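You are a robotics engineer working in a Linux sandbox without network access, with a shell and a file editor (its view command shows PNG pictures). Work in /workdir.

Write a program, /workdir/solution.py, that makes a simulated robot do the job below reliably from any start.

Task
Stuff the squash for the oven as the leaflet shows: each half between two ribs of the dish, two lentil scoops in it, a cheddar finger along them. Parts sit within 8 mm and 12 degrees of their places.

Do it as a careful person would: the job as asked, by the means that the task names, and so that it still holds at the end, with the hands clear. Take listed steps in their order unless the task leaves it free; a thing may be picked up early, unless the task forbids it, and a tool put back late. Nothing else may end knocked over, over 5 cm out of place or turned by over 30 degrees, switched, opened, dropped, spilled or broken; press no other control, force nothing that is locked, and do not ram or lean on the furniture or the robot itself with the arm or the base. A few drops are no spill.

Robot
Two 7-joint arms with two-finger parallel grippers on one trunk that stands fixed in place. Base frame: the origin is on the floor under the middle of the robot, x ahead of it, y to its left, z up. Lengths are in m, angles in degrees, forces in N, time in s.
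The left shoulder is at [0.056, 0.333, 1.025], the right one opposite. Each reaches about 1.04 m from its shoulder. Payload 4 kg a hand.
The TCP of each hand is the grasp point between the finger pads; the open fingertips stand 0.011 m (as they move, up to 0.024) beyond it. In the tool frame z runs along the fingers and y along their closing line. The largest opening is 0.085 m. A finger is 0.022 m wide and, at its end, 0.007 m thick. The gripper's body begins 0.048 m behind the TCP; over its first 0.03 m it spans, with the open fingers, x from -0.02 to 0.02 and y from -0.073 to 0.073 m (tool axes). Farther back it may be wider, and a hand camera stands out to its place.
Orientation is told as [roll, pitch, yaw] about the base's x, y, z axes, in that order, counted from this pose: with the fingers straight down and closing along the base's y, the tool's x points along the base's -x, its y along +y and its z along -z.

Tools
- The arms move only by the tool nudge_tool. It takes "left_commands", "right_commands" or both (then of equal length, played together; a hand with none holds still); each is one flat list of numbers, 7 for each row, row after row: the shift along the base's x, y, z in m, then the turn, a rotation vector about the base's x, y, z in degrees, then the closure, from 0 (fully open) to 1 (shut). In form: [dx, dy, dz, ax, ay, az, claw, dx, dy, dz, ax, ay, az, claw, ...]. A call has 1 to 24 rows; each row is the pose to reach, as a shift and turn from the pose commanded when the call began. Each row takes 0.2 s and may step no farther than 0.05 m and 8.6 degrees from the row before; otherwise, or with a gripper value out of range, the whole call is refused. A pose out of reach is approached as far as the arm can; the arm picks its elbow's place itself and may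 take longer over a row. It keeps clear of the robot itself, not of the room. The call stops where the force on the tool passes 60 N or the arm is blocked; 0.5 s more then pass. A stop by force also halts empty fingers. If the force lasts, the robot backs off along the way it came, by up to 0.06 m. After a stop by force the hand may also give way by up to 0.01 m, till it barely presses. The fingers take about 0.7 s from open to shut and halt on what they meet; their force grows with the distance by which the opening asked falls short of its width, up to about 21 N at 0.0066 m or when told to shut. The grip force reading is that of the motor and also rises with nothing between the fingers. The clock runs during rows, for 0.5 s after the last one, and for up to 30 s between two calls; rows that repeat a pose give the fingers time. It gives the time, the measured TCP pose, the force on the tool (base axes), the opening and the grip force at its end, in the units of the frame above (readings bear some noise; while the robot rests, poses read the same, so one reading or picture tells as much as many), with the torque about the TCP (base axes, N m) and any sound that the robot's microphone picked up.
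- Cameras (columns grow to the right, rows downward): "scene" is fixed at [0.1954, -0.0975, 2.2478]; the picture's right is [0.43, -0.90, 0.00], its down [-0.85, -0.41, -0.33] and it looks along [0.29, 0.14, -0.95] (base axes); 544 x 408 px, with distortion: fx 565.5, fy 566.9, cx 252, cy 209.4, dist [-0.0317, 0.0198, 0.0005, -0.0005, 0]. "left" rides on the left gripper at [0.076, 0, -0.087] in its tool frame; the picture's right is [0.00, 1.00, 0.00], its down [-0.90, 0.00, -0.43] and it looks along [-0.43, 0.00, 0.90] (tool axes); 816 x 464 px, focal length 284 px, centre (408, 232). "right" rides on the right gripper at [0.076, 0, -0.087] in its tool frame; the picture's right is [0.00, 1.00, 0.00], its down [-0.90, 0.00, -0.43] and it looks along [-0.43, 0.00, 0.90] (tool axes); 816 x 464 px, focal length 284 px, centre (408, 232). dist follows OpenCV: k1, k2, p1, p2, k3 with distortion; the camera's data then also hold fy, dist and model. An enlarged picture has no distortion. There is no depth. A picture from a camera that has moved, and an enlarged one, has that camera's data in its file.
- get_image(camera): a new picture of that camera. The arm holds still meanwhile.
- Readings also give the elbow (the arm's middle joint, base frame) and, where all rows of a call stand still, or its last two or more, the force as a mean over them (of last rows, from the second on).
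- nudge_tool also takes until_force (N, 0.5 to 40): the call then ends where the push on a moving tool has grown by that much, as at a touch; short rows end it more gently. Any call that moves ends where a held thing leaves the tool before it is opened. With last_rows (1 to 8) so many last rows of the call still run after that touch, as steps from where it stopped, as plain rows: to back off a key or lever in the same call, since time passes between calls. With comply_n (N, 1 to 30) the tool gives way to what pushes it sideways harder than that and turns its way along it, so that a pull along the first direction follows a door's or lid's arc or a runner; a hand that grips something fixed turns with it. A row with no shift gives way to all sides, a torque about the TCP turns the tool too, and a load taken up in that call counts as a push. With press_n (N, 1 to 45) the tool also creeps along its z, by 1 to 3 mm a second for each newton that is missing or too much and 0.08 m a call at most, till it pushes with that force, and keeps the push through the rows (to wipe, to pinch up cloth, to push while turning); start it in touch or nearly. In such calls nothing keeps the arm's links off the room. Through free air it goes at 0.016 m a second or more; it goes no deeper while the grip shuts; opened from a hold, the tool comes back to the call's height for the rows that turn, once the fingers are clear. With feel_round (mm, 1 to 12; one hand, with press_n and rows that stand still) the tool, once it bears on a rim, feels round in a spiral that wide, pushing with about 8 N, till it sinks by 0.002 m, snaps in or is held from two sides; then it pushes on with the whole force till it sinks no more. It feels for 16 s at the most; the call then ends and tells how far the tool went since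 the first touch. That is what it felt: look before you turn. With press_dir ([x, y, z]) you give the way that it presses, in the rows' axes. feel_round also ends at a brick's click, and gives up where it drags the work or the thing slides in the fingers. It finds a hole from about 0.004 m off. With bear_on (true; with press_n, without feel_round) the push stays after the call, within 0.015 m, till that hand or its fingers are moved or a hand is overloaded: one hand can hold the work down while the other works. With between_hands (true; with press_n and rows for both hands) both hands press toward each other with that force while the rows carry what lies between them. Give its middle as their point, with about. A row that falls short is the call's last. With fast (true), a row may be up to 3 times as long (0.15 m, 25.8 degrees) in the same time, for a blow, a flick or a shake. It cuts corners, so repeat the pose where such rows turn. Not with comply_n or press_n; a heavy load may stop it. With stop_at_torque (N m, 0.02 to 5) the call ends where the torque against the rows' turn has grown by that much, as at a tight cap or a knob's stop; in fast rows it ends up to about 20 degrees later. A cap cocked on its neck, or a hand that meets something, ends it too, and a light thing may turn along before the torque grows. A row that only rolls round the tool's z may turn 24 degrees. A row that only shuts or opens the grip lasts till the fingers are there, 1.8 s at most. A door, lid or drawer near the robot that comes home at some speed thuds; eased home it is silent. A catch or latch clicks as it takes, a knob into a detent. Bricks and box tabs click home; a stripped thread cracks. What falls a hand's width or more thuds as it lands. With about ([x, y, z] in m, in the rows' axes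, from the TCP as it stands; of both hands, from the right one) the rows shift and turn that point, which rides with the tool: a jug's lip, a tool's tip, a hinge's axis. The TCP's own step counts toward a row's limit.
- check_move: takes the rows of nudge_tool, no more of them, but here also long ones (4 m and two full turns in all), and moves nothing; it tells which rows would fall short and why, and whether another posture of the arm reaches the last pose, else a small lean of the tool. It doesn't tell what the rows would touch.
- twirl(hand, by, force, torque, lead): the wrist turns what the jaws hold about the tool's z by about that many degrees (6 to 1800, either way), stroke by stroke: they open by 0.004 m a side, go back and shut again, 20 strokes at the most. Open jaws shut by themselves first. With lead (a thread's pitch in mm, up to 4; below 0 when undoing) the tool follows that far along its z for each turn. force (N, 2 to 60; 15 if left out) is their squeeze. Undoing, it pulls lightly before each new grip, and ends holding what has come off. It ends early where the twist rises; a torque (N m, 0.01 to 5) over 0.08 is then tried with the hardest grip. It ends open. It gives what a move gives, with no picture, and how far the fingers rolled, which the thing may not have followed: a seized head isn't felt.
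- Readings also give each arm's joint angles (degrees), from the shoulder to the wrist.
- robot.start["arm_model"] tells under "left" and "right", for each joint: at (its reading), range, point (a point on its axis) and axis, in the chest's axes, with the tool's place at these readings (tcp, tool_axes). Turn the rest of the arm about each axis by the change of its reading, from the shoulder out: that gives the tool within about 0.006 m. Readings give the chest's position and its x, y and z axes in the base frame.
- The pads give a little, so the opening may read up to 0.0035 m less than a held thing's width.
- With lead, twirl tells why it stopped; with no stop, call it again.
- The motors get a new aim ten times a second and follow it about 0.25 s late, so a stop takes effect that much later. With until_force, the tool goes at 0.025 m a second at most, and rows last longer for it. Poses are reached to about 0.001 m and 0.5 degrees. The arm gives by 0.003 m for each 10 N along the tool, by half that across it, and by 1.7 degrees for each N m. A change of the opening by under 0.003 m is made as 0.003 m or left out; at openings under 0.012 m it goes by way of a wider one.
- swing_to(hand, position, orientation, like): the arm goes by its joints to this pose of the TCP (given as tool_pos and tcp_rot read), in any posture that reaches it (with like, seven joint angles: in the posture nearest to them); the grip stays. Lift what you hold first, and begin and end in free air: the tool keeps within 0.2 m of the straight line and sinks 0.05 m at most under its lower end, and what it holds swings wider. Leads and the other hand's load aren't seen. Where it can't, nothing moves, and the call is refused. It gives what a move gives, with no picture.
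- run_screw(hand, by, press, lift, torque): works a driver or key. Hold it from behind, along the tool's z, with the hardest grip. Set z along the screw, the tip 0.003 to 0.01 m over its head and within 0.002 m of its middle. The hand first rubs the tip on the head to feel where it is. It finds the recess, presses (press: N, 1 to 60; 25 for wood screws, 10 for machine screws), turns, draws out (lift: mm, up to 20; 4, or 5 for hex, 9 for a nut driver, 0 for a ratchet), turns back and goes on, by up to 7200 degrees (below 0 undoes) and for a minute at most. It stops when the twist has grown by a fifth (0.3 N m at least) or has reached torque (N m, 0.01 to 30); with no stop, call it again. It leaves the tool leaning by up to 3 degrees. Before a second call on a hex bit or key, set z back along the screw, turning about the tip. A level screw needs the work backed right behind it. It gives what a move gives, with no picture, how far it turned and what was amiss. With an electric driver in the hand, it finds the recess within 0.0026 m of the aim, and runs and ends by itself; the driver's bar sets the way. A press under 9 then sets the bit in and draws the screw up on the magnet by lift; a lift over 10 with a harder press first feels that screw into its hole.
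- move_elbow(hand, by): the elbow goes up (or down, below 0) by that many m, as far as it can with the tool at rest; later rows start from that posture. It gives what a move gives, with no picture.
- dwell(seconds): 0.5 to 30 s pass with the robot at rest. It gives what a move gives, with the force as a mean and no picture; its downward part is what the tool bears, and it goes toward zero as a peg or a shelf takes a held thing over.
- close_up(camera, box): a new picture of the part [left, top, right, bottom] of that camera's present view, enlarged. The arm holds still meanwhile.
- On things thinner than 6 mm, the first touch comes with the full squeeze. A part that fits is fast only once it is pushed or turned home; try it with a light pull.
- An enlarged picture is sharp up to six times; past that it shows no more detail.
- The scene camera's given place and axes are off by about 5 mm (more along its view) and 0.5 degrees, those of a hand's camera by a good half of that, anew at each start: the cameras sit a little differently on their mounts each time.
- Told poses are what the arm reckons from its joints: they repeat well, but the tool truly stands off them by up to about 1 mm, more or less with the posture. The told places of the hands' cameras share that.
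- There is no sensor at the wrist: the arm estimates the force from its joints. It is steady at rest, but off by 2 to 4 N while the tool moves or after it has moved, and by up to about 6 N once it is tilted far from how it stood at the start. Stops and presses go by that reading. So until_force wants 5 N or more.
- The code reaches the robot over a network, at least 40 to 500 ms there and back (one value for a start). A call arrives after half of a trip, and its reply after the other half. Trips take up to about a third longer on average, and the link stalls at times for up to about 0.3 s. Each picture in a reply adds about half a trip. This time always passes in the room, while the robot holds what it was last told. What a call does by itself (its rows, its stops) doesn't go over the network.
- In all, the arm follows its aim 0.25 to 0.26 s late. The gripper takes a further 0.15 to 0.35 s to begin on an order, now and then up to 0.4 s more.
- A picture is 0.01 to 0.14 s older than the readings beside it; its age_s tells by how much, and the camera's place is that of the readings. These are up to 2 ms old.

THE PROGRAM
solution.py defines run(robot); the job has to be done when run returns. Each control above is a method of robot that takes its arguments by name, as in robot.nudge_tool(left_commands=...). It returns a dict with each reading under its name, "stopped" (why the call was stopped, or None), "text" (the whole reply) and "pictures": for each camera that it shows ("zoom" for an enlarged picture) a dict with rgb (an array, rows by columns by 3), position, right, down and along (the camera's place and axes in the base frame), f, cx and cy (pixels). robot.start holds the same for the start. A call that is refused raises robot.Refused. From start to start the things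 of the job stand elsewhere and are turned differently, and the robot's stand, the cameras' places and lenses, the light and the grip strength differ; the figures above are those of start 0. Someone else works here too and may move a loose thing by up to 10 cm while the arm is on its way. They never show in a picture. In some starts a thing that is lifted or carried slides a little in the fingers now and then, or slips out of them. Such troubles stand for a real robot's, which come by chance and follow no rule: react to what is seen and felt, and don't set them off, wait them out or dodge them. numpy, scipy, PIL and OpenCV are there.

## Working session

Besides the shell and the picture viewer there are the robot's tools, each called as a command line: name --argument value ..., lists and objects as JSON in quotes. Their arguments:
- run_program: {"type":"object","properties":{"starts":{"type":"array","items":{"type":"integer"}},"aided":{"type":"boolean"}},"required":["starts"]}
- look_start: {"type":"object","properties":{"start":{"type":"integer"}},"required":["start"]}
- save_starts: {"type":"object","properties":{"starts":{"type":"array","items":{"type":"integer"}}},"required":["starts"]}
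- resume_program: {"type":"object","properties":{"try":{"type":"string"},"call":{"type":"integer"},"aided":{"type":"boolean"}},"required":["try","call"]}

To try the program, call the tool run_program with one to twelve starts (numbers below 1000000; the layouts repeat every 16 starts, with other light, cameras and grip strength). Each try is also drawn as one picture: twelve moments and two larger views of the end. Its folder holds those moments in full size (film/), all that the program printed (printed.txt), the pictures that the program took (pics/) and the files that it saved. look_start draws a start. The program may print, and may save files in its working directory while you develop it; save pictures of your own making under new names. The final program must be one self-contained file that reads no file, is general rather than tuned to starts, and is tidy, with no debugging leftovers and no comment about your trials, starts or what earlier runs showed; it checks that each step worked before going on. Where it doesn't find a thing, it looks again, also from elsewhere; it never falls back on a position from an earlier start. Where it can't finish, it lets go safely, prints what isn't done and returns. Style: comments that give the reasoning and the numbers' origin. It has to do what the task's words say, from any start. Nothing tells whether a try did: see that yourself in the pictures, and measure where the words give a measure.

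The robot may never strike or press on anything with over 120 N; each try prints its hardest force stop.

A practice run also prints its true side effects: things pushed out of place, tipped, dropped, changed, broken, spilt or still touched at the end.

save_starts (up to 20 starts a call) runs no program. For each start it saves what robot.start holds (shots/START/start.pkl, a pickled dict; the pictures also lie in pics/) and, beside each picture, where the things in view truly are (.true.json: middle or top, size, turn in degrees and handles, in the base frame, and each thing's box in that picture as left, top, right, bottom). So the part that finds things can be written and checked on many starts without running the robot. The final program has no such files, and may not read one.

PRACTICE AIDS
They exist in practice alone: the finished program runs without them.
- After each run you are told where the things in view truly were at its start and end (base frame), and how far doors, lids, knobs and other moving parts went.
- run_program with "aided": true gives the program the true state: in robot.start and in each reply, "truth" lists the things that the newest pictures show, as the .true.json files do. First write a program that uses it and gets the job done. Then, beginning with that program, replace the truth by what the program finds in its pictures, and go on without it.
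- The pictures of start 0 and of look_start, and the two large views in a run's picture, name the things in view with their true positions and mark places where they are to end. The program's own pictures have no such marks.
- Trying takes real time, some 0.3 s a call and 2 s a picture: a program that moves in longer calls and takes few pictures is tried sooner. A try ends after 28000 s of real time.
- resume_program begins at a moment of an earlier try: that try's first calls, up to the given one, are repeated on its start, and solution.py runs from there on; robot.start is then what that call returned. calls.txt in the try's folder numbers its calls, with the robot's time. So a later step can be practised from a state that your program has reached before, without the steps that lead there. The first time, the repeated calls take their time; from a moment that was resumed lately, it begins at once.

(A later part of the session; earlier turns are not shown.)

run_program --starts '[6000,6101,6202,6303,6404,6505,6606,6707,6808,6909,7010,7111]' --aided false

```text
start 6000: the program ran to its end; ended at 480 s after 248 calls; force stops 0; side effects: none; picture: runs/045_start6000/film.png
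truly, at the start (base frame, m): hollow squash half middle [0.712, 0.455, 0.775], turned -90.0 degrees; lentil stuffing scoop middle [0.747, -0.095, 0.773], turned -90.0 degrees; lentil stuffing scoop middle [0.68, -0.077, 0.773], turned -76.0 degrees; cheddar finger middle [0.602, 0.425, 0.765], turned 0.0 degrees; hollow squash half middle [0.712, 0.372, 0.775], turned -90.0 degrees; lentil stuffing scoop middle [0.756, -0.155, 0.773], turned -68.0 degrees; lentil stuffing scoop middle [0.672, -0.165, 0.773], turned -90.0 degrees; cheddar finger middle [0.602, 0.31, 0.765], turned 0.0 degrees; hollow squash half middle [0.712, 0.289, 0.775], turned -90.0 degrees; lentil stuffing scoop middle [0.747, -0.235, 0.773], turned -90.0 degrees; lentil stuffing scoop middle [0.672, -0.235, 0.773], turned -90.0 degrees; cheddar finger middle [0.602, -0.165, 0.765], turned 0.0 degrees; walnut carving board middle [0.672, 0.1, 0.755], turned -90.0 degrees; ribbed oven dish middle [0.694, 0.1, 0.773], turned -90.0 degrees
truly, at the end (base frame, m): hollow squash half middle [0.692, 0.181, 0.78], turned -90.0 degrees; lentil stuffing scoop middle [0.674, 0.181, 0.79], turned -90.0 degrees; lentil stuffing scoop middle [0.715, 0.181, 0.79], turned -71.0 degrees; cheddar finger middle [0.692, 0.181, 0.809], turned 90.0 degrees; hollow squash half middle [0.693, 0.1, 0.78], turned -90.0 degrees; lentil stuffing scoop middle [0.71, 0.099, 0.79], turned -72.0 degrees; lentil stuffing scoop middle [0.675, 0.1, 0.79], turned -91.0 degrees; cheddar finger middle [0.694, 0.1, 0.809], turned 90.0 degrees; hollow squash half middle [0.693, 0.018, 0.78], turned -91.0 degrees; lentil stuffing scoop middle [0.713, 0.018, 0.79], turned -90.0 degrees; lentil stuffing scoop middle [0.675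, 0.018, 0.79], turned -90.0 degrees; cheddar finger middle [0.694, 0.018, 0.809], turned -91.0 degrees; cream side plate middle [0.76, 0.658, 0.76], turned -8.0 degrees
All three halves are stuffed.

start 6101: the program ran to its end; ended at 464 s after 267 calls; force stops 0; side effects: none; picture: runs/045_start6101/film.png
truly, at the start (base frame, m): hollow squash half middle [0.712, 0.255, 0.775], turned -90.0 degrees; lentil stuffing scoop middle [0.747, -0.295, 0.773], turned -90.0 degrees; lentil stuffing scoop middle [0.666, -0.309, 0.773], turned -96.0 degrees; cheddar finger middle [0.583, 0.217, 0.765], turned 161.0 degrees; hollow squash half middle [0.712, 0.172, 0.775], turned -90.0 degrees; lentil stuffing scoop middle [0.747, -0.365, 0.773], turned -90.0 degrees; lentil stuffing scoop middle [0.672, -0.365, 0.773], turned -90.0 degrees; cheddar finger middle [0.588, 0.11, 0.765], turned -89.0 degrees; hollow squash half middle [0.712, 0.089, 0.775], turned -90.0 degrees; lentil stuffing scoop middle [0.747, -0.435, 0.773], turned -90.0 degrees; lentil stuffing scoop middle [0.672, -0.435, 0.773], turned -90.0 degrees; cheddar finger middle [0.602, -0.365, 0.765], turned 0.0 degrees; walnut carving board middle [0.672, -0.1, 0.755], turned -90.0 degrees; ribbed oven dish middle [0.694, -0.1, 0.773], turned -90.0 degrees
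truly, at the end (base frame, m): hollow squash half middle [0.692, -0.019, 0.78], turned -90.0 degrees; lentil stuffing scoop middle [0.71, -0.02, 0.79], turned -162.0 degrees; lentil stuffing scoop middle [0.675, -0.018, 0.79], turned -111.0 degrees; cheddar finger middle [0.693, -0.019, 0.809], turned 90.0 degrees; hollow squash half middle [0.694, -0.099, 0.78], turned -90.0 degrees; lentil stuffing scoop middle [0.713, -0.1, 0.79], turned -105.0 degrees; lentil stuffing scoop middle [0.676, -0.099, 0.79], turned -91.0 degrees; cheddar finger middle [0.694, -0.099, 0.809], turned -89.0 degrees; hollow squash half middle [0.693, -0.181, 0.78], turned -90.0 degrees; lentil stuffing scoop middle [0.71, -0.183, 0.79], turned -90.0 degrees; lentil stuffing scoop middle [0.674, -0.181, 0.79], turned -91.0 degrees; cheddar finger middle [0.694, -0.181, 0.809], turned -90.0 degrees; cream side plate middle [0.745, 0.448, 0.76], turned -10.0 degrees
All three halves are stuffed.

start 6202: the program ran to its end; ended at 469 s after 245 calls; force stops 0; side effects: none; picture: runs/045_start6202/film.png
truly, at the start (base frame, m): hollow squash half middle [0.712, 0.405, 0.775], turned -90.0 degrees; lentil stuffing scoop middle [0.747, -0.145, 0.773], turned -90.0 degrees; lentil stuffing scoop middle [0.672, -0.145, 0.773], turned -90.0 degrees; cheddar finger middle [0.602, 0.375, 0.765], turned 0.0 degrees; hollow squash half middle [0.712, 0.322, 0.775], turned -90.0 degrees; lentil stuffing scoop middle [0.747, -0.215, 0.773], turned -90.0 degrees; lentil stuffing scoop middle [0.672, -0.215, 0.773], turned -90.0 degrees; cheddar finger middle [0.602, 0.26, 0.765], turned 0.0 degrees; hollow squash half middle [0.712, 0.239, 0.775], turned -90.0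 degrees; lentil stuffing scoop middle [0.734, -0.269, 0.773], turned -128.0 degrees; lentil stuffing scoop middle [0.672, -0.285, 0.773], turned -90.0 degrees; cheddar finger middle [0.593, -0.217, 0.765], turned -161.0 degrees; walnut carving board middle [0.672, 0.05, 0.755], turned -90.0 degrees; ribbed oven dish middle [0.694, 0.05, 0.773], turned -90.0 degrees
truly, at the end (base frame, m): hollow squash half middle [0.692, 0.132, 0.78], turned -90.0 degrees; lentil stuffing scoop middle [0.674, 0.132, 0.79], turned -91.0 degrees; lentil stuffing scoop middle [0.709, 0.13, 0.79], turned -90.0 degrees; cheddar finger middle [0.693, 0.132, 0.809], turned 91.0 degrees; hollow squash half middle [0.693, 0.05, 0.78], turned -90.0 degrees; lentil stuffing scoop middle [0.711, 0.05, 0.79], turned -89.0 degrees; lentil stuffing scoop middle [0.675, 0.051, 0.79], turned -90.0 degrees; cheddar finger middle [0.693, 0.051, 0.809], turned 90.0 degrees; hollow squash half middle [0.693, -0.032, 0.78], turned -91.0 degrees; lentil stuffing scoop middle [0.711, -0.032, 0.79], turned -133.0 degrees; lentil stuffing scoop middle [0.675, -0.032, 0.79], turned -91.0 degrees; cheddar finger middle [0.694, -0.032, 0.809], turned -90.0 degrees; cream side plate middle [0.754, 0.612, 0.76], turned -7.0 degrees
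All three halves are stuffed.

start 6303: the program ran to its end; ended at 399 s after 244 calls; force stops 0; side effects: none; picture: runs/045_start6303/film.png
truly, at the start (base frame, m): hollow squash half middle [0.712, 0.305, 0.775], turned -90.0 degrees; lentil stuffing scoop middle [0.747, -0.245, 0.773], turned -90.0 degrees; lentil stuffing scoop middle [0.672, -0.245, 0.773], turned -90.0 degrees; cheddar finger middle [0.602, 0.275, 0.765], turned 0.0 degrees; hollow squash half middle [0.712, 0.222, 0.775], turned -90.0 degrees; lentil stuffing scoop middle [0.747, -0.315, 0.773], turned -90.0 degrees; lentil stuffing scoop middle [0.672, -0.315, 0.773], turned -90.0 degrees; cheddar finger middle [0.602, 0.16, 0.765], turned 0.0 degrees; hollow squash half middle [0.712, 0.139, 0.775], turned -90.0 degrees; lentil stuffing scoop middle [0.766, -0.366, 0.773], turned -53.0 degrees; lentil stuffing scoop middle [0.672, -0.385, 0.773], turned -90.0 degrees; cheddar finger middle [0.602, -0.315, 0.765], turned 0.0 degrees; walnut carving board middle [0.672, -0.05, 0.755], turned -90.0 degrees; ribbed oven dish middle [0.694, -0.05, 0.773], turned -90.0 degrees
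truly, at the end (base frame, m): hollow squash half middle [0.693, 0.032, 0.78], turned -90.0 degrees; lentil stuffing scoop middle [0.676, 0.032, 0.79], turned -90.0 degrees; lentil stuffing scoop middle [0.711, 0.032, 0.79], turned -90.0 degrees; cheddar finger middle [0.694, 0.032, 0.809], turned 90.0 degrees; hollow squash half middle [0.693, -0.051, 0.78], turned -90.0 degrees; lentil stuffing scoop middle [0.711, -0.053, 0.79], turned -90.0 degrees; lentil stuffing scoop middle [0.675, -0.051, 0.79], turned -90.0 degrees; cheddar finger middle [0.695, -0.05, 0.809], turned 91.0 degrees; hollow squash half middle [0.693, -0.132, 0.78], turned -90.0 degrees; lentil stuffing scoop middle [0.705, -0.132, 0.79], turned -66.0 degrees; lentil stuffing scoop middle [0.672, -0.133, 0.79], turned -92.0 degrees; cheddar finger middle [0.695, -0.132, 0.809], turned -90.0 degrees; cream side plate middle [0.703, 0.53, 0.76], turned 32.0 degrees
All three halves are stuffed.

start 6404: the program ran to its end; ended at 528 s after 247 calls; force stops 0; side effects: none; picture: runs/045_start6404/film.png
truly, at the start (base frame, m): hollow squash half middle [0.662, 0.405, 0.775], turned -90.0 degrees; lentil stuffing scoop middle [0.697, -0.145, 0.773], turned -90.0 degrees; lentil stuffing scoop middle [0.622, -0.145, 0.773], turned -90.0 degrees; cheddar finger middle [0.552, 0.375, 0.765], turned 0.0 degrees; hollow squash half middle [0.662, 0.322, 0.775], turned -90.0 degrees; lentil stuffing scoop middle [0.697, -0.215, 0.773], turned -90.0 degrees; lentil stuffing scoop middle [0.622, -0.215, 0.773], turned -90.0 degrees; cheddar finger middle [0.552, 0.26, 0.765], turned 0.0 degrees; hollow squash half middle [0.662, 0.239, 0.775], turned -90.0 degrees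; lentil stuffing scoop middle [0.697, -0.285, 0.773], turned -90.0 degrees; lentil stuffing scoop middle [0.622, -0.285, 0.773], turned -90.0 degrees; cheddar finger middle [0.532, -0.224, 0.765], turned -67.0 degrees; walnut carving board middle [0.622, 0.05, 0.755], turned -90.0 degrees; ribbed oven dish middle [0.644, 0.05, 0.773], turned -90.0 degrees
truly, at the end (base frame, m): hollow squash half middle [0.642, 0.131, 0.78], turned -90.0 degrees; lentil stuffing scoop middle [0.624, 0.131, 0.79], turned -90.0 degrees; lentil stuffing scoop middle [0.659, 0.131, 0.79], turned -90.0 degrees; cheddar finger middle [0.644, 0.131, 0.809], turned 91.0 degrees; hollow squash half middle [0.643, 0.05, 0.78], turned -90.0 degrees; lentil stuffing scoop middle [0.661, 0.051, 0.79], turned -91.0 degrees; lentil stuffing scoop middle [0.625, 0.05, 0.79], turned -91.0 degrees; cheddar finger middle [0.644, 0.05, 0.809], turned 91.0 degrees; hollow squash half middle [0.643, -0.033, 0.78], turned -90.0 degrees; lentil stuffing scoop middle [0.66, -0.033, 0.79], turned -90.0 degrees; lentil stuffing scoop middle [0.624, -0.033, 0.79], turned -92.0 degrees; cheddar finger middle [0.644, -0.034, 0.809], turned -90.0 degrees; cream side plate middle [0.698, 0.611, 0.76], turned 8.0 degrees
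All three halves are stuffed.

start 6505: the program ran to its end; ended at 428 s after 247 calls; force stops 0; side effects: none; picture: runs/045_start6505/film.png
truly, at the start (base frame, m): hollow squash half middle [0.662, 0.405, 0.775], turned -90.0 degrees; lentil stuffing scoop middle [0.689, -0.152, 0.773], turned 116.0 degrees; lentil stuffing scoop middle [0.633, -0.157, 0.773], turned -67.0 degrees; cheddar finger middle [0.552, 0.375, 0.765], turned 0.0 degrees; hollow squash half middle [0.662, 0.322, 0.775], turned -90.0 degrees; lentil stuffing scoop middle [0.697, -0.215, 0.773], turned -90.0 degrees; lentil stuffing scoop middle [0.635, -0.21, 0.773], turned -7.0 degrees; cheddar finger middle [0.566, 0.244, 0.765], turned -10.0 degrees; hollow squash half middle [0.662, 0.239, 0.775], turned -90.0 degrees; lentil stuffing scoop middle [0.697, -0.285, 0.773], turned -90.0 degrees; lentil stuffing scoop middle [0.622, -0.285, 0.773], turned -90.0 degrees; cheddar finger middle [0.552, -0.215, 0.765], turned 0.0 degrees; walnut carving board middle [0.622, 0.05, 0.755], turned -90.0 degrees; ribbed oven dish middle [0.644, 0.05, 0.773], turned -90.0 degrees
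truly, at the end (base frame, m): hollow squash half middle [0.642, 0.131, 0.78], turned -90.0 degrees; lentil stuffing scoop middle [0.656, 0.132, 0.79], turned 116.0 degrees; lentil stuffing scoop middle [0.624, 0.132, 0.79], turned -107.0 degrees; cheddar finger middle [0.643, 0.131, 0.809], turned 91.0 degrees; hollow squash half middle [0.643, 0.05, 0.78], turned -90.0 degrees; lentil stuffing scoop middle [0.625, 0.05, 0.79], turned -90.0 degrees; lentil stuffing scoop middle [0.66, 0.05, 0.79], turned -10.0 degrees; cheddar finger middle [0.643, 0.051, 0.809], turned 90.0 degrees; hollow squash half middle [0.643, -0.031, 0.78], turned -90.0 degrees; lentil stuffing scoop middle [0.661, -0.031, 0.79], turned -90.0 degrees; lentil stuffing scoop middle [0.625, -0.031, 0.79], turned -90.0 degrees; cheddar finger middle [0.644, -0.031, 0.809], turned -91.0 degrees; cream side plate middle [0.651, 0.631, 0.76], turned 16.0 degrees
All three halves are stuffed.

start 6606: the program ran to its end; ended at 520 s after 288 calls; force stops 0; side effects: none; picture: runs/045_start6606/film.png
truly, at the start (base frame, m): hollow squash half middle [0.612, 0.405, 0.775], turned -90.0 degrees; lentil stuffing scoop middle [0.647, -0.145, 0.773], turned -90.0 degrees; lentil stuffing scoop middle [0.572, -0.145, 0.773], turned -90.0 degrees; cheddar finger middle [0.502, 0.375, 0.765], turned 0.0 degrees; hollow squash half middle [0.612, 0.322, 0.775], turned -90.0 degrees; lentil stuffing scoop middle [0.643, -0.208, 0.773], turned 106.0 degrees; lentil stuffing scoop middle [0.572, -0.215, 0.773], turned -90.0 degrees; cheddar finger middle [0.502, 0.26, 0.765], turned 0.0 degrees; hollow squash half middle [0.612, 0.239, 0.775], turned -90.0 degrees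; lentil stuffing scoop middle [0.647, -0.285, 0.773], turned -90.0 degrees; lentil stuffing scoop middle [0.572, -0.285, 0.773], turned -90.0 degrees; cheddar finger middle [0.502, -0.215, 0.765], turned 0.0 degrees; ribbed oven dish middle [0.594, 0.05, 0.773], turned -90.0 degrees; walnut carving board middle [0.572, 0.05, 0.755], turned -90.0 degrees; dinner fork middle [0.805, 0.217, 0.772], turned 19.0 degrees
truly, at the end (base frame, m): hollow squash half middle [0.593, 0.132, 0.78], turned -90.0 degrees; lentil stuffing scoop middle [0.609, 0.133, 0.79], turned -90.0 degrees; lentil stuffing scoop middle [0.574, 0.133, 0.79], turned -90.0 degrees; cheddar finger middle [0.594, 0.133, 0.809], turned 91.0 degrees; hollow squash half middle [0.593, 0.05, 0.78], turned -90.0 degrees; lentil stuffing scoop middle [0.616, 0.05, 0.79], turned 104.0 degrees; lentil stuffing scoop middle [0.574, 0.051, 0.79], turned -90.0 degrees; cheddar finger middle [0.594, 0.05, 0.809], turned 90.0 degrees; hollow squash half middle [0.593, -0.033, 0.78], turned -90.0 degrees; lentil stuffing scoop middle [0.61, -0.033, 0.79], turned -90.0 degrees; lentil stuffing scoop middle [0.574, -0.032, 0.79], turned -91.0 degrees; cheddar finger middle [0.594, -0.032, 0.809], turned -91.0 degrees; cream side plate middle [0.615, 0.567, 0.76], turned 1.0 degrees
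All three halves are stuffed.

start 6707: the program ran to its end; ended at 461 s after 250 calls; force stops 0; side effects: none; picture: runs/045_start6707/film.png
truly, at the start (base frame, m): hollow squash half middle [0.612, 0.355, 0.775], turned -90.0 degrees; lentil stuffing scoop middle [0.647, -0.195, 0.773], turned -90.0 degrees; lentil stuffing scoop middle [0.572, -0.195, 0.773], turned -90.0 degrees; cheddar finger middle [0.485, 0.319, 0.765], turned -4.0 degrees; hollow squash half middle [0.612, 0.272, 0.775], turned -90.0 degrees; lentil stuffing scoop middle [0.647, -0.265, 0.773], turned -90.0 degrees; lentil stuffing scoop middle [0.572, -0.265, 0.773], turned -90.0 degrees; cheddar finger middle [0.49, 0.22, 0.765], turned -38.0 degrees; hollow squash half middle [0.612, 0.189, 0.775], turned -90.0 degrees; lentil stuffing scoop middle [0.647, -0.335, 0.773], turned -90.0 degrees; lentil stuffing scoop middle [0.561, -0.326, 0.773], turned 115.0 degrees; cheddar finger middle [0.5, -0.278, 0.765], turned 167.0 degrees; walnut carving board middle [0.572, 0.0, 0.755], turned -90.0 degrees; ribbed oven dish middle [0.594, 0.0, 0.773], turned -90.0 degrees
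truly, at the end (base frame, m): hollow squash half middle [0.593, 0.081, 0.78], turned -90.0 degrees; lentil stuffing scoop middle [0.574, 0.082, 0.79], turned -91.0 degrees; lentil stuffing scoop middle [0.611, 0.08, 0.79], turned -90.0 degrees; cheddar finger middle [0.594, 0.082, 0.809], turned 91.0 degrees; hollow squash half middle [0.593, 0.0, 0.78], turned -90.0 degrees; lentil stuffing scoop middle [0.615, 0.0, 0.79], turned -88.0 degrees; lentil stuffing scoop middle [0.576, 0.0, 0.79], turned -90.0 degrees; cheddar finger middle [0.594, 0.0, 0.809], turned -90.0 degrees; hollow squash half middle [0.592, -0.083, 0.78], turned -90.0 degrees; lentil stuffing scoop middle [0.574, -0.082, 0.79], turned -91.0 degrees; lentil stuffing scoop middle [0.61, -0.084, 0.79], turned 113.0 degrees; cheddar finger middle [0.594, -0.083, 0.809], turned 89.0 degrees; cream side plate middle [0.598, 0.543, 0.76], turned 0.0 degrees
All three halves are stuffed.

start 6808: the program ran to its end; ended at 508 s after 251 calls; force stops 0; side effects: none; picture: runs/045_start6808/film.png
truly, at the start (base frame, m): hollow squash half middle [0.662, 0.405, 0.775], turned -90.0 degrees; lentil stuffing scoop middle [0.697, -0.145, 0.773], turned -90.0 degrees; lentil stuffing scoop middle [0.622, -0.145, 0.773], turned -90.0 degrees; cheddar finger middle [0.537, 0.359, 0.765], turned 56.0 degrees; hollow squash half middle [0.662, 0.322, 0.775], turned -90.0 degrees; lentil stuffing scoop middle [0.684, -0.215, 0.773], turned -159.0 degrees; lentil stuffing scoop middle [0.622, -0.215, 0.773], turned -90.0 degrees; cheddar finger middle [0.552, 0.26, 0.765], turned 0.0 degrees; hollow squash half middle [0.662, 0.239, 0.775], turned -90.0 degrees; lentil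 stuffing scoop middle [0.697, -0.285, 0.773], turned -90.0 degrees; lentil stuffing scoop middle [0.622, -0.285, 0.773], turned -90.0 degrees; cheddar finger middle [0.552, -0.215, 0.765], turned 0.0 degrees; walnut carving board middle [0.622, 0.05, 0.755], turned -90.0 degrees; ribbed oven dish middle [0.644, 0.05, 0.773], turned -90.0 degrees
truly, at the end (base frame, m): hollow squash half middle [0.642, 0.131, 0.78], turned -90.0 degrees; lentil stuffing scoop middle [0.66, 0.131, 0.79], turned -90.0 degrees; lentil stuffing scoop middle [0.623, 0.132, 0.79], turned -91.0 degrees; cheddar finger middle [0.644, 0.132, 0.809], turned 90.0 degrees; hollow squash half middle [0.644, 0.051, 0.78], turned -90.0 degrees; lentil stuffing scoop middle [0.662, 0.05, 0.79], turned -162.0 degrees; lentil stuffing scoop middle [0.626, 0.051, 0.79], turned -90.0 degrees; cheddar finger middle [0.646, 0.05, 0.809], turned 90.0 degrees; hollow squash half middle [0.643, -0.033, 0.78], turned -90.0 degrees; lentil stuffing scoop middle [0.661, -0.034, 0.79], turned -90.0 degrees; lentil stuffing scoop middle [0.625, -0.032, 0.79], turned -91.0 degrees; cheddar finger middle [0.644, -0.033, 0.809], turned -89.0 degrees; cream side plate middle [0.649, 0.607, 0.76], turned -22.0 degrees
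All three halves are stuffed.

start 6909: the program ran to its end; ended at 551 s after 312 calls; force stops 0; side effects: none; picture: runs/045_start6909/film.png
truly, at the start (base frame, m): hollow squash half middle [0.662, 0.405, 0.775], turned -90.0 degrees; lentil stuffing scoop middle [0.697, -0.145, 0.773], turned -90.0 degrees; lentil stuffing scoop middle [0.622, -0.145, 0.773], turned -90.0 degrees; cheddar finger middle [0.552, 0.375, 0.765], turned 0.0 degrees; hollow squash half middle [0.662, 0.322, 0.775], turned -90.0 degrees; lentil stuffing scoop middle [0.694, -0.198, 0.773], turned -160.0 degrees; lentil stuffing scoop middle [0.622, -0.215, 0.773], turned -90.0 degrees; cheddar finger middle [0.542, 0.274, 0.765], turned 47.0 degrees; hollow squash half middle [0.662, 0.239, 0.775], turned -90.0 degrees; lentil stuffing scoop middle [0.697, -0.285, 0.773], turned -90.0 degrees; lentil stuffing scoop middle [0.62, -0.268, 0.773], turned -62.0 degrees; cheddar finger middle [0.552, -0.215, 0.765], turned 0.0 degrees; ribbed oven dish middle [0.644, 0.05, 0.773], turned -90.0 degrees; walnut carving board middle [0.622, 0.05, 0.755], turned -90.0 degrees; squash leaflet middle [0.887, -0.138, 0.883], turned -93.0 degrees
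truly, at the end (base frame, m): hollow squash half middle [0.643, 0.133, 0.78], turned -90.0 degrees; lentil stuffing scoop middle [0.626, 0.133, 0.79], turned -91.0 degrees; lentil stuffing scoop middle [0.66, 0.133, 0.79], turned -92.0 degrees; cheddar finger middle [0.644, 0.133, 0.809], turned 90.0 degrees; hollow squash half middle [0.643, 0.05, 0.78], turned -91.0 degrees; lentil stuffing scoop middle [0.662, 0.051, 0.79], turned 160.0 degrees; lentil stuffing scoop middle [0.627, 0.05, 0.79], turned -135.0 degrees; cheddar finger middle [0.643, 0.051, 0.809], turned 89.0 degrees; hollow squash half middle [0.642, -0.033, 0.78], turned -90.0 degrees; lentil stuffing scoop middle [0.624, -0.034, 0.79], turned -90.0 degrees; lentil stuffing scoop middle [0.66, -0.034, 0.79], turned -63.0 degrees; cheddar finger middle [0.643, -0.033, 0.809], turned -90.0 degrees; cream side plate middle [0.734, 0.615, 0.76], turned -15.0 degrees
All three halves are stuffed.

start 7010: the program ran to its end; ended at 445 s after 270 calls; force stops 0; side effects: none; picture: runs/045_start7010/film.png
truly, at the start (base frame, m): hollow squash half middle [0.662, 0.355, 0.775], turned -90.0 degrees; lentil stuffing scoop middle [0.703, -0.214, 0.773], turned 85.0 degrees; lentil stuffing scoop middle [0.622, -0.195, 0.773], turned -90.0 degrees; cheddar finger middle [0.552, 0.325, 0.765], turned 0.0 degrees; hollow squash half middle [0.662, 0.272, 0.775], turned -90.0 degrees; lentil stuffing scoop middle [0.697, -0.265, 0.773], turned -90.0 degrees; lentil stuffing scoop middle [0.622, -0.265, 0.773], turned -90.0 degrees; cheddar finger middle [0.552, 0.21, 0.765], turned 0.0 degrees; hollow squash half middle [0.662, 0.189, 0.775], turned -90.0 degrees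; lentil stuffing scoop middle [0.697, -0.335, 0.773], turned -90.0 degrees; lentil stuffing scoop middle [0.622, -0.335, 0.773], turned -90.0 degrees; cheddar finger middle [0.552, -0.265, 0.765], turned 0.0 degrees; ribbed oven dish middle [0.644, 0.0, 0.773], turned -90.0 degrees; walnut carving board middle [0.622, 0.0, 0.755], turned -90.0 degrees; squash leaflet middle [0.864, -0.166, 0.883], turned -90.0 degrees; cream side plate middle [0.657, 0.55, 0.76], turned 4.0 degrees
truly, at the end (base frame, m): hollow squash half middle [0.642, 0.081, 0.78], turned -90.0 degrees; lentil stuffing scoop middle [0.624, 0.081, 0.79], turned 48.0 degrees; lentil stuffing scoop middle [0.66, 0.08, 0.79], turned -89.0 degrees; cheddar finger middle [0.643, 0.081, 0.809], turned 90.0 degrees; hollow squash half middle [0.643, 0.0, 0.78], turned -90.0 degrees; lentil stuffing scoop middle [0.625, 0.0, 0.79], turned -89.0 degrees; lentil stuffing scoop middle [0.657, 0.0, 0.79], turned -89.0 degrees; cheddar finger middle [0.644, 0.0, 0.809], turned 90.0 degrees; hollow squash half middle [0.643, -0.083, 0.78], turned -90.0 degrees; lentil stuffing scoop middle [0.66, -0.085, 0.79], turned -90.0 degrees; lentil stuffing scoop middle [0.625, -0.082, 0.79], turned -90.0 degrees; cheddar finger middle [0.644, -0.082, 0.809], turned -89.0 degrees; cream side plate middle [0.657, 0.55, 0.76], turned 4.0 degrees
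All three halves are stuffed.

start 7111: the program ran to its end; ended at 431 s after 263 calls; force stops 0; side effects: none; picture: runs/045_start7111/film.png
truly, at the start (base frame, m): hollow squash half middle [0.612, 0.355, 0.775], turned -90.0 degrees; lentil stuffing scoop middle [0.647, -0.195, 0.773], turned -90.0 degrees; lentil stuffing scoop middle [0.572, -0.195, 0.773], turned -90.0 degrees; cheddar finger middle [0.502, 0.325, 0.765], turned 0.0 degrees; hollow squash half middle [0.612, 0.272, 0.775], turned -90.0 degrees; lentil stuffing scoop middle [0.647, -0.265, 0.773], turned -90.0 degrees; lentil stuffing scoop middle [0.558, -0.277, 0.773], turned 59.0 degrees; cheddar finger middle [0.502, 0.21, 0.765], turned 0.0 degrees; hollow squash half middle [0.612, 0.189, 0.775], turned -90.0 degrees; lentil stuffing scoop middle [0.66, -0.32, 0.773], turned 106.0 degrees; lentil stuffing scoop middle [0.572, -0.335, 0.773], turned -90.0 degrees; cheddar finger middle [0.502, -0.265, 0.765], turned 0.0 degrees; ribbed oven dish middle [0.594, 0.0, 0.773], turned -90.0 degrees; walnut carving board middle [0.572, 0.0, 0.755], turned -90.0 degrees
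truly, at the end (base frame, m): hollow squash half middle [0.593, 0.083, 0.78], turned -90.0 degrees; lentil stuffing scoop middle [0.576, 0.082, 0.79], turned -90.0 degrees; lentil stuffing scoop middle [0.608, 0.083, 0.79], turned -94.0 degrees; cheddar finger middle [0.595, 0.082, 0.809], turned 91.0 degrees; hollow squash half middle [0.593, 0.0, 0.78], turned -90.0 degrees; lentil stuffing scoop middle [0.61, -0.001, 0.79], turned -91.0 degrees; lentil stuffing scoop middle [0.574, -0.001, 0.79], turned 59.0 degrees; cheddar finger middle [0.593, -0.001, 0.809], turned 91.0 degrees; hollow squash half middle [0.593, -0.082, 0.78], turned -90.0 degrees; lentil stuffing scoop middle [0.616, -0.082, 0.79], turned 102.0 degrees; lentil stuffing scoop middle [0.575, -0.082, 0.79], turned -90.0 degrees; cheddar finger middle [0.595, -0.083, 0.809], turned -90.0 degrees; cream side plate middle [0.708, 0.535, 0.76], turned -7.0 degrees
All three halves are stuffed.
```

```bash
cd /workdir; cat dev/surveys.py; python3 dev/surveys.py 045; cat dev/seq.py; ls runs/045_start6909 | head -20; cat dev/unaided.py | head -40
```

```text
"""surveys.py RUN : the pictures that begin each survey, with the four before them"""
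import sys,glob,json,numpy as np
from scipy.spatial.transform import Rotation as Rot
s,c=np.sin(np.radians(25.5)),np.cos(np.radians(25.5)); A=np.array([[0,1,0],[-c,0,-s],[-s,0,c]])
def poses(d):
    out=[]
    for f in sorted(glob.glob(d+'/pics/*.json'))[3:]:
        p=json.load(open(f)); n,side=f.split('/')[-1][:-5].split('_')
        rot=Rot.from_matrix(np.array([p['right'],p['down'],p['along']]).T@A)
        out.append((int(n),side[0],p['position']-rot.apply([0.076,0,-0.087])))
    return out
if __name__=='__main__':
  for d in sorted(glob.glob('/workdir/runs/%s_*'%sys.argv[1])):
    P=poses(d); S=[i for i,p in enumerate(P) if abs(p[2][2]-0.92)<0.004 and abs(P[i-1][2][2]-0.91)>0.004]
    print(d.split('start')[1],'surveys',len(S)+1,' | '.join('%d<-%s'%(P[i][0],','.join('%d'%q[0] for q in P[i-4:i])) for i in S))
6000 surveys 4 85<-68,75,77,83 | 206<-192,198,200,204 | 275<-261,267,269,273
6101 surveys 5 84<-67,73,76,82 | 105<-95,97,99,102 | 224<-210,215,217,222 | 293<-279,285,287,291
6202 surveys 4 84<-67,73,76,82 | 203<-188,194,196,201 | 272<-258,263,266,270
6303 surveys 4 82<-66,72,75,79 | 199<-185,190,193,197 | 268<-254,260,262,266
6404 surveys 4 87<-70,77,79,85 | 208<-193,199,201,205 | 277<-263,268,270,275
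6505 surveys 4 85<-67,73,76,83 | 203<-189,195,197,201 | 272<-258,264,266,270
6606 surveys 6 52<-38,43,46,48 | 106<-91,97,99,104 | 198<-190,192,194,196 | 248<-234,239,241,245 | 316<-302,308,310,314
6707 surveys 4 86<-69,75,78,84 | 208<-193,199,201,205 | 277<-263,268,270,274
6808 surveys 4 88<-71,78,80,86 | 210<-195,201,203,207 | 281<-266,271,275,279
6909 surveys 6 84<-68,74,77,81 | 151<-136,142,144,149 | 188<-168,170,172,177 | 273<-259,264,266,270 | 342<-326,332,335,340
7010 surveys 5 70<-57,61,64,66 | 109<-91,97,101,106 | 228<-213,218,220,226 | 296<-283,288,290,294
7111 surveys 5 35<-18,22,26,28 | 99<-84,90,92,97 | 217<-203,209,211,215 | 288<-274,280,282,286
import sys,glob,cv2,numpy as np
ims=[]
for a in sys.argv[2:]:
    st,ns=a.split(':')
    for n in ns.split(','):
        f=glob.glob('/workdir/runs/%s_start%s/pics/%03d_*.png'%(sys.argv[1],st,int(n)))[0]
        im=cv2.imread(f)[:400,150:670]; im=cv2.resize(im,(390,300),interpolation=cv2.INTER_AREA); cv2.putText(im,'%s:%s'%(st,n),(5,20),0,0.6,(255,0,255),2); ims.append(im)
while len(ims)%4: ims.append(ims[0]*0)
cv2.imwrite('/tmp/a.png',np.vstack([np.hstack(ims[i:i+4]) for i in range(0,len(ims),4)]))
calls.txt
film
film.png
pics
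printed.txt
solution.py
"""Views from the pics/ folder of an unaided try"""
import sys,glob,json; sys.path.insert(0,'/workdir/dev')
from rp import *
def load(run):
    s,c=np.sin(np.radians(25.5)),np.cos(np.radians(25.5)); A=np.array([[0,1,0],[-c,0,-s],[-s,0,c]])
    class R: start={}
    H={k:Hand(R,k) for k in('left','right')}; done=set(); out={}
    for f in sorted(glob.glob('/workdir/runs/%s/pics/*.json'%run))[3:]:
        p=json.load(open(f)); p['rgb']=cv2.imread(f[:-4]+'png')[...,::-1].copy(); n,side=f.split('/')[-1][:-5].split('_'); h=H[side]
        rot=Rot.from_matrix(np.array([p['right'],p['down'],p['along']]).T@A); pos=p['position']-rot.apply(CAMERA)
        h.reply={side+'_tool_pos':pos,side+'_tcp_rot':(rot*DOWN.inv()).as_euler('xyz',degrees=True),side+'_finger_gap':0.085}
        if side not in done:
            h.picture=lambda: p
            if h.calibrate(): done.add(side)
        out[int(n)]=(lambda h=h,p=p,reply=h.reply:(setattr(h,'reply',reply),h.view(p))[1],p)
    return out
if __name__=='__main__':
    V=load('036_start2707'); sc=Scene(); sc.level=0.7605
    fm=lambda t:'%s %s t%.0f m%.2f'%(t.kind.name[-5:],(t.pos*1000).round(1),t.tilt,t.match)
    for over,sl in ((266,(274,276,278)),(286,(293,295,297)),(321,(328,330,332))):
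        sc.locate_dish(V[over][0]()); sc.level=0.7605; vs=[]
        for n in sl:
            vs.append(V[n][0]()); sc.update(vs[-1])
        sc.things=distinct([sc.examine(t,vs) for t in sc.things if sc.in_dish(t)])
        print(over,[fm(t) for t in sc.things],sc.stage().name,[fm(p) for p in sc.open_places(SCOOP)])
    ims=[crop(V[n][1]['rgb'],V[n][0](),[0.594,-0.082,0.79],0.07,330) for n in (264,278,293,300,302,304,306,308)]
    save(mosaic(ims,4))
```

View /workdir/runs/045_start6909/film.png

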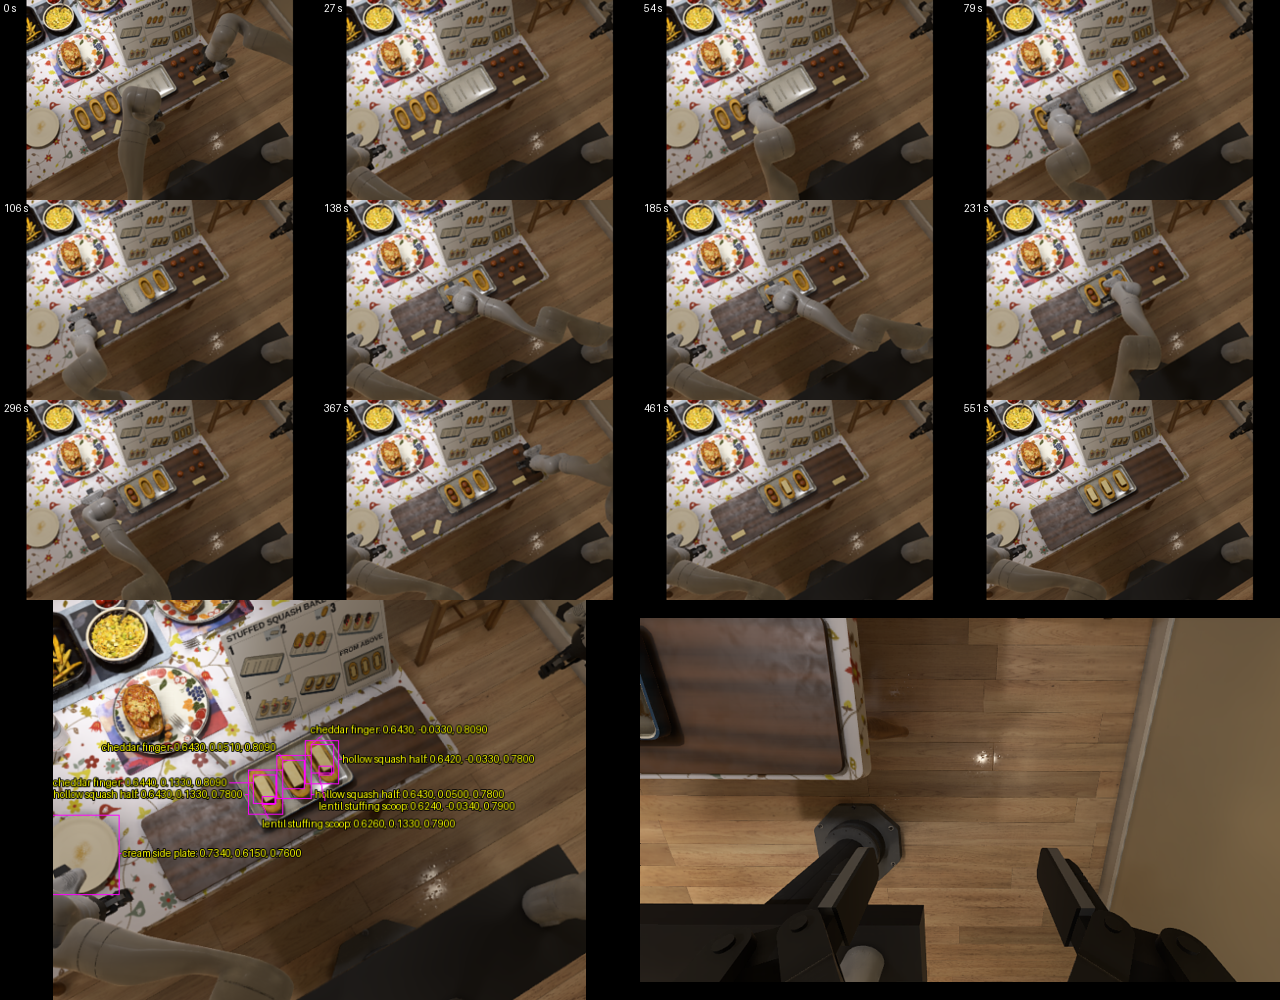

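```bash
cd /workdir && python3 dev/seq.py 045 6101:95,97,99,102 6606:38,43,46,48 6606:190,192,194,196 7010:57,61,64,66 7111:18,22,26,28; for s in 6101 6606 7010 7111 6909; do echo $s $(ls runs/045_start$s/pics/*.png | sed 's/.*\///; s/_.*//' | tr '\n' ' '); done
```

```text
6101 000 000 000 010 014 015 018 022 026 028 034 038 043 046 048 055 057 062 065 067 073 076 082 084 086 090 092 095 097 099 102 105 107 111 113 116 118 123 125 131 133 138 140 142 148 150 155 157 159 165 167 171 174 176 182 184 188 190 192 198 200 205 208 210 215 217 222 224 226 229 232 234 236 238 240 246 248 252 257 259 265 269 273 277 279 285 287 291 293 295 299 301 303 305
6606 000 000 000 010 014 015 018 022 026 028 035 038 043 046 048 052 054 058 061 063 065 071 073 079 082 086 089 091 097 099 104 106 109 112 115 117 119 121 124 129 132 136 138 141 146 149 153 155 158 163 165 171 173 175 181 183 188 190 192 194 196 198 201 204 206 208 210 215 217 223 225 229 231 234 239 241 245 248 250 255 257 259 261 263 266 271 273 277 282 284 289 291 296 300 302 308 310 314 316 318 321 323 325 328
7010 000 000 000 010 014 015 018 022 026 028 034 038 043 046 048 054 057 061 064 066 070 072 076 079 081 083 089 091 097 101 106 109 111 115 117 119 121 124 126 132 134 139 142 144 150 152 156 159 161 167 169 175 178 180 185 188 192 194 196 202 204 208 211 213 218 220 226 228 230 233 236 238 240 242 245 250 252 256 261 263 269 271 276 280 283 288 290 294 296 299 302 304 306 308
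7111 000 000 000 010 014 015 018 022 026 028 035 038 042 046 048 054 057 061 064 066 072 075 079 082 084 090 092 097 099 102 105 108 110 112 114 117 123 125 129 132 134 140 142 146 149 151 157 159 163 165 168 173 175 180 182 184 192 194 199 201 203 209 211 215 217 219 224 226 228 230 233 235 240 242 248 252 255 260 263 267 272 274 280 282 286 288 290 293 295 298 300
6909 000 000 000 010 014 015 018 022 026 028 035 038 044 047 050 056 059 063 066 068 074 077 081 084 086 090 092 094 096 099 102 108 110 114 117 119 125 127 132 134 136 142 144 149 151 153 157 159 161 163 166 168 170 172 177 188 190 196 198 200 202 207 209 214 217 222 224 226 232 234 238 240 243 248 250 254 256 259 264 266 270 273 275 278 280 282 284 287 289 294 296 300 305 307 312 315 320 324 326 332 335 340 342 344 347 349 351 354
```

View /tmp/a.png

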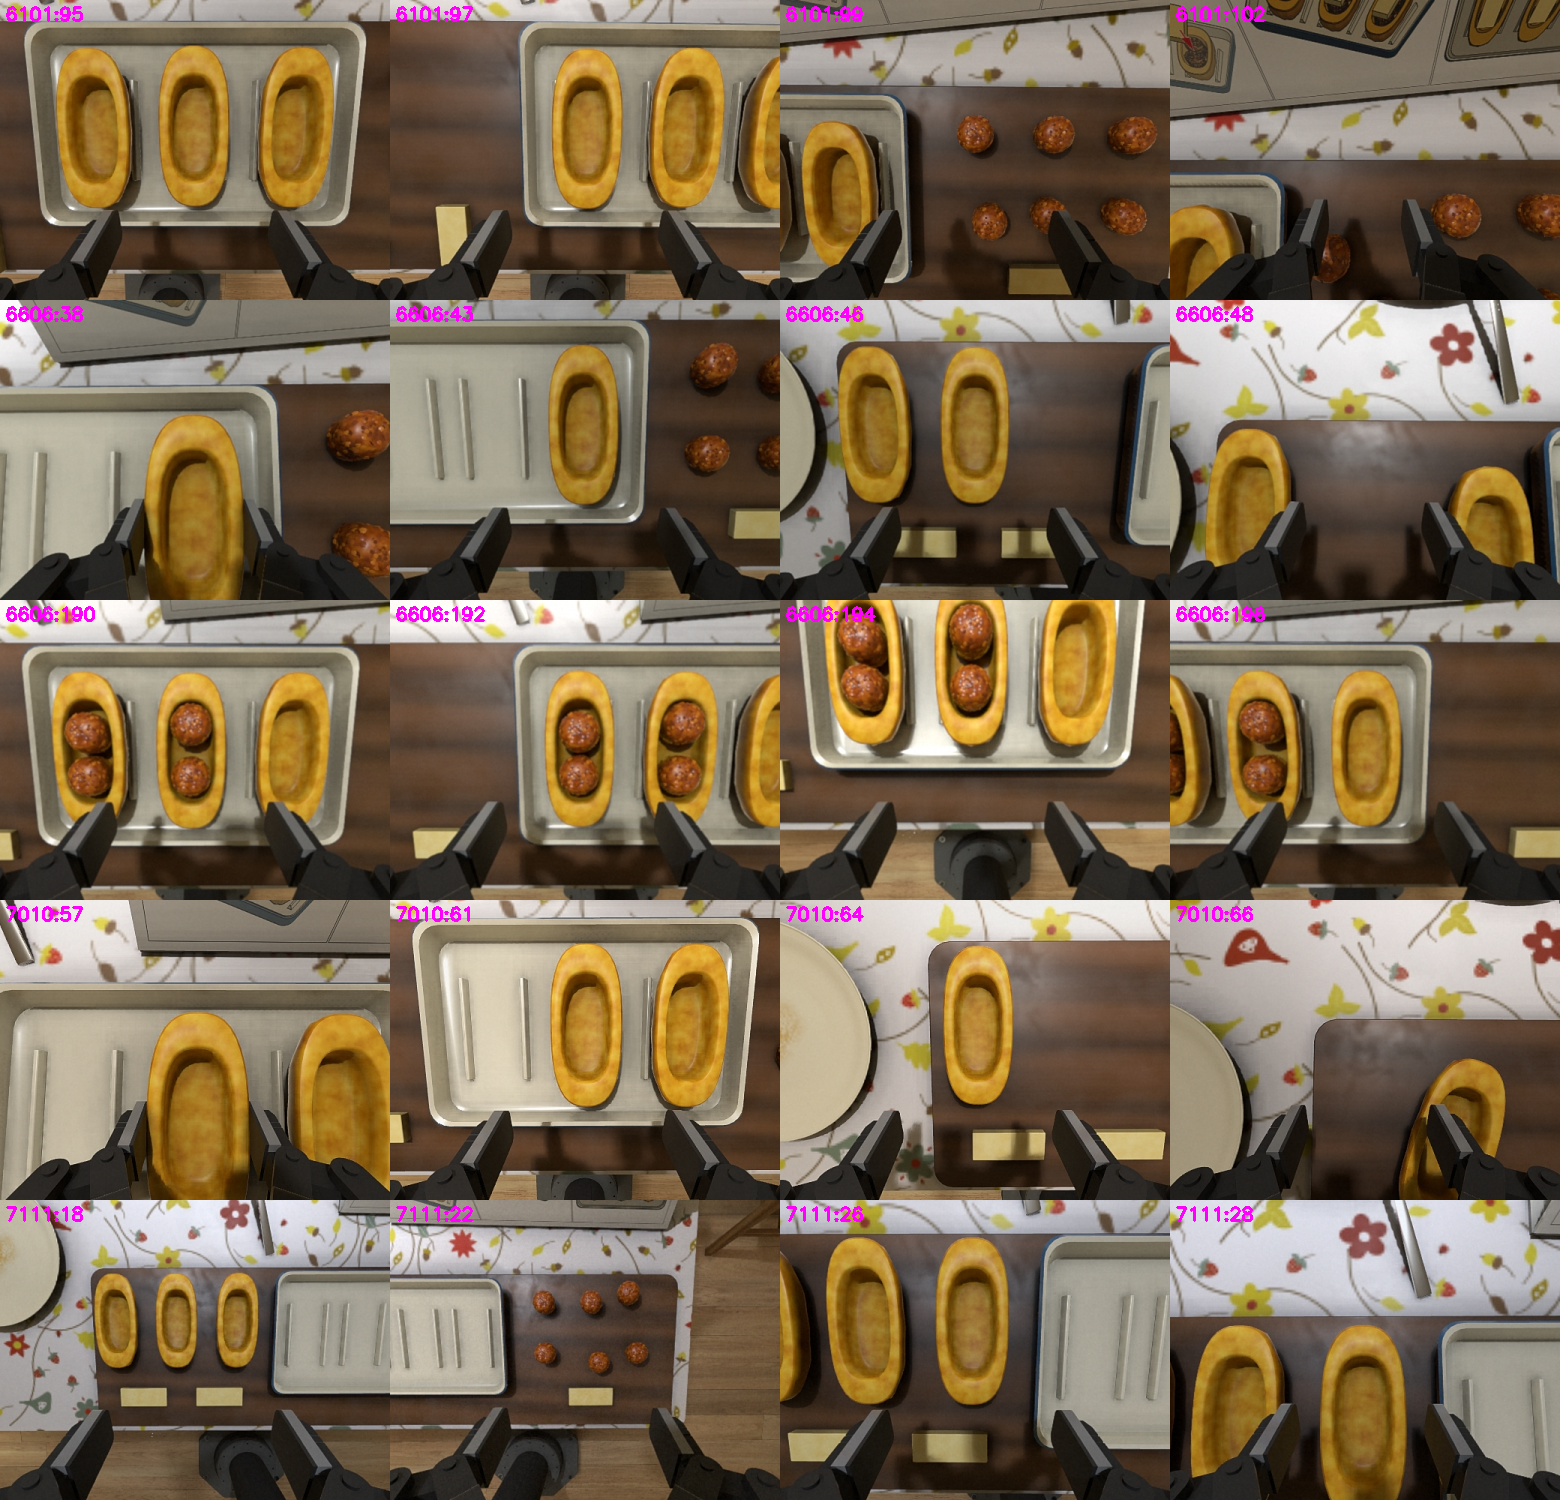

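```bash
cd /workdir && sed -n 24,40p runs/045_start7111/calls.txt | cut -c1-220; echo; sed -n 130,195p runs/045_start6909/calls.txt | cut -c1-160; python3 dev/seq.py 045 7111:35,38,42,46 6909:136,142,144,149,159,161,163,166,168,170,172,177,188,190,196,198
```

```text
24 54.9 s nudge_tool
25 56.0 s nudge_tool
26 58.4 s nudge_tool
27 58.4 s get_image
28 61.1 s nudge_tool
29 61.1 s get_image
30 64.3 s nudge_tool
31 67.1 s nudge_tool
32 67.1 s get_image
33 71.0 s nudge_tool
34 74.4 s nudge_tool
35 74.5 s get_image
36 76.7 s nudge_tool
37 76.7 s get_image
38 79.0 s nudge_tool
39 80.5 s nudge_tool
40 82.1 s nudge_tool

130 222.3 s nudge_tool
131 222.5 s get_image
132 224.2 s nudge_tool
133 224.4 s get_image
134 226.1 s nudge_tool
135 226.2 s get_image
136 230.8 s nudge_tool
137 230.9 s get_image
138 233.1 s nudge_tool
139 233.3 s get_image
140 235.2 s nudge_tool
141 235.3 s get_image
142 237.3 s nudge_tool
143 237.4 s get_image
144 241.6 s nudge_tool
145 246.1 s nudge_tool
146 250.9 s nudge_tool
147 251.1 s get_image
148 253.2 s nudge_tool
149 254.9 s nudge_tool
150 256.5 s nudge_tool
151 262.2 s nudge_tool
152 263.4 s nudge_tool
153 266.5 s nudge_tool
154 268.1 s nudge_tool
155 269.6 s nudge_tool
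156 271.8 s nudge_tool
157 272.0 s get_image
158 274.8 s nudge_tool
159 274.9 s get_image
160 278.7 s nudge_tool
161 293.3 s swing_to
162 296.0 s nudge_tool
163 296.1 s get_image
164 299.3 s nudge_tool
165 299.4 s get_image
166 301.2 s nudge_tool
167 301.4 s get_image
168 303.2 s nudge_tool
169 303.3 s get_image
170 308.1 s nudge_tool
171 312.7 s nudge_tool
172 316.4 s nudge_tool
173 316.5 s get_image
174 319.6 s nudge_tool
175 319.7 s get_image
176 322.1 s nudge_tool
177 323.9 s nudge_tool
178 325.8 s nudge_tool
179 328.2 s nudge_tool
180 328.4 s get_image
181 330.4 s nudge_tool
182 330.5 s get_image
183 331.7 s nudge_tool
184 333.4 s nudge_tool
185 334.6 s nudge_tool
186 336.2 s nudge_tool
187 336.4 s get_image
188 339.7 s nudge_tool
189 339.8 s get_image
190 344.1 s nudge_tool
191 344.2 s get_image
192 346.8 s nudge_tool
193 348.4 s nudge_tool
194 350.3 s nudge_tool
195 353.5 s nudge_tool
```

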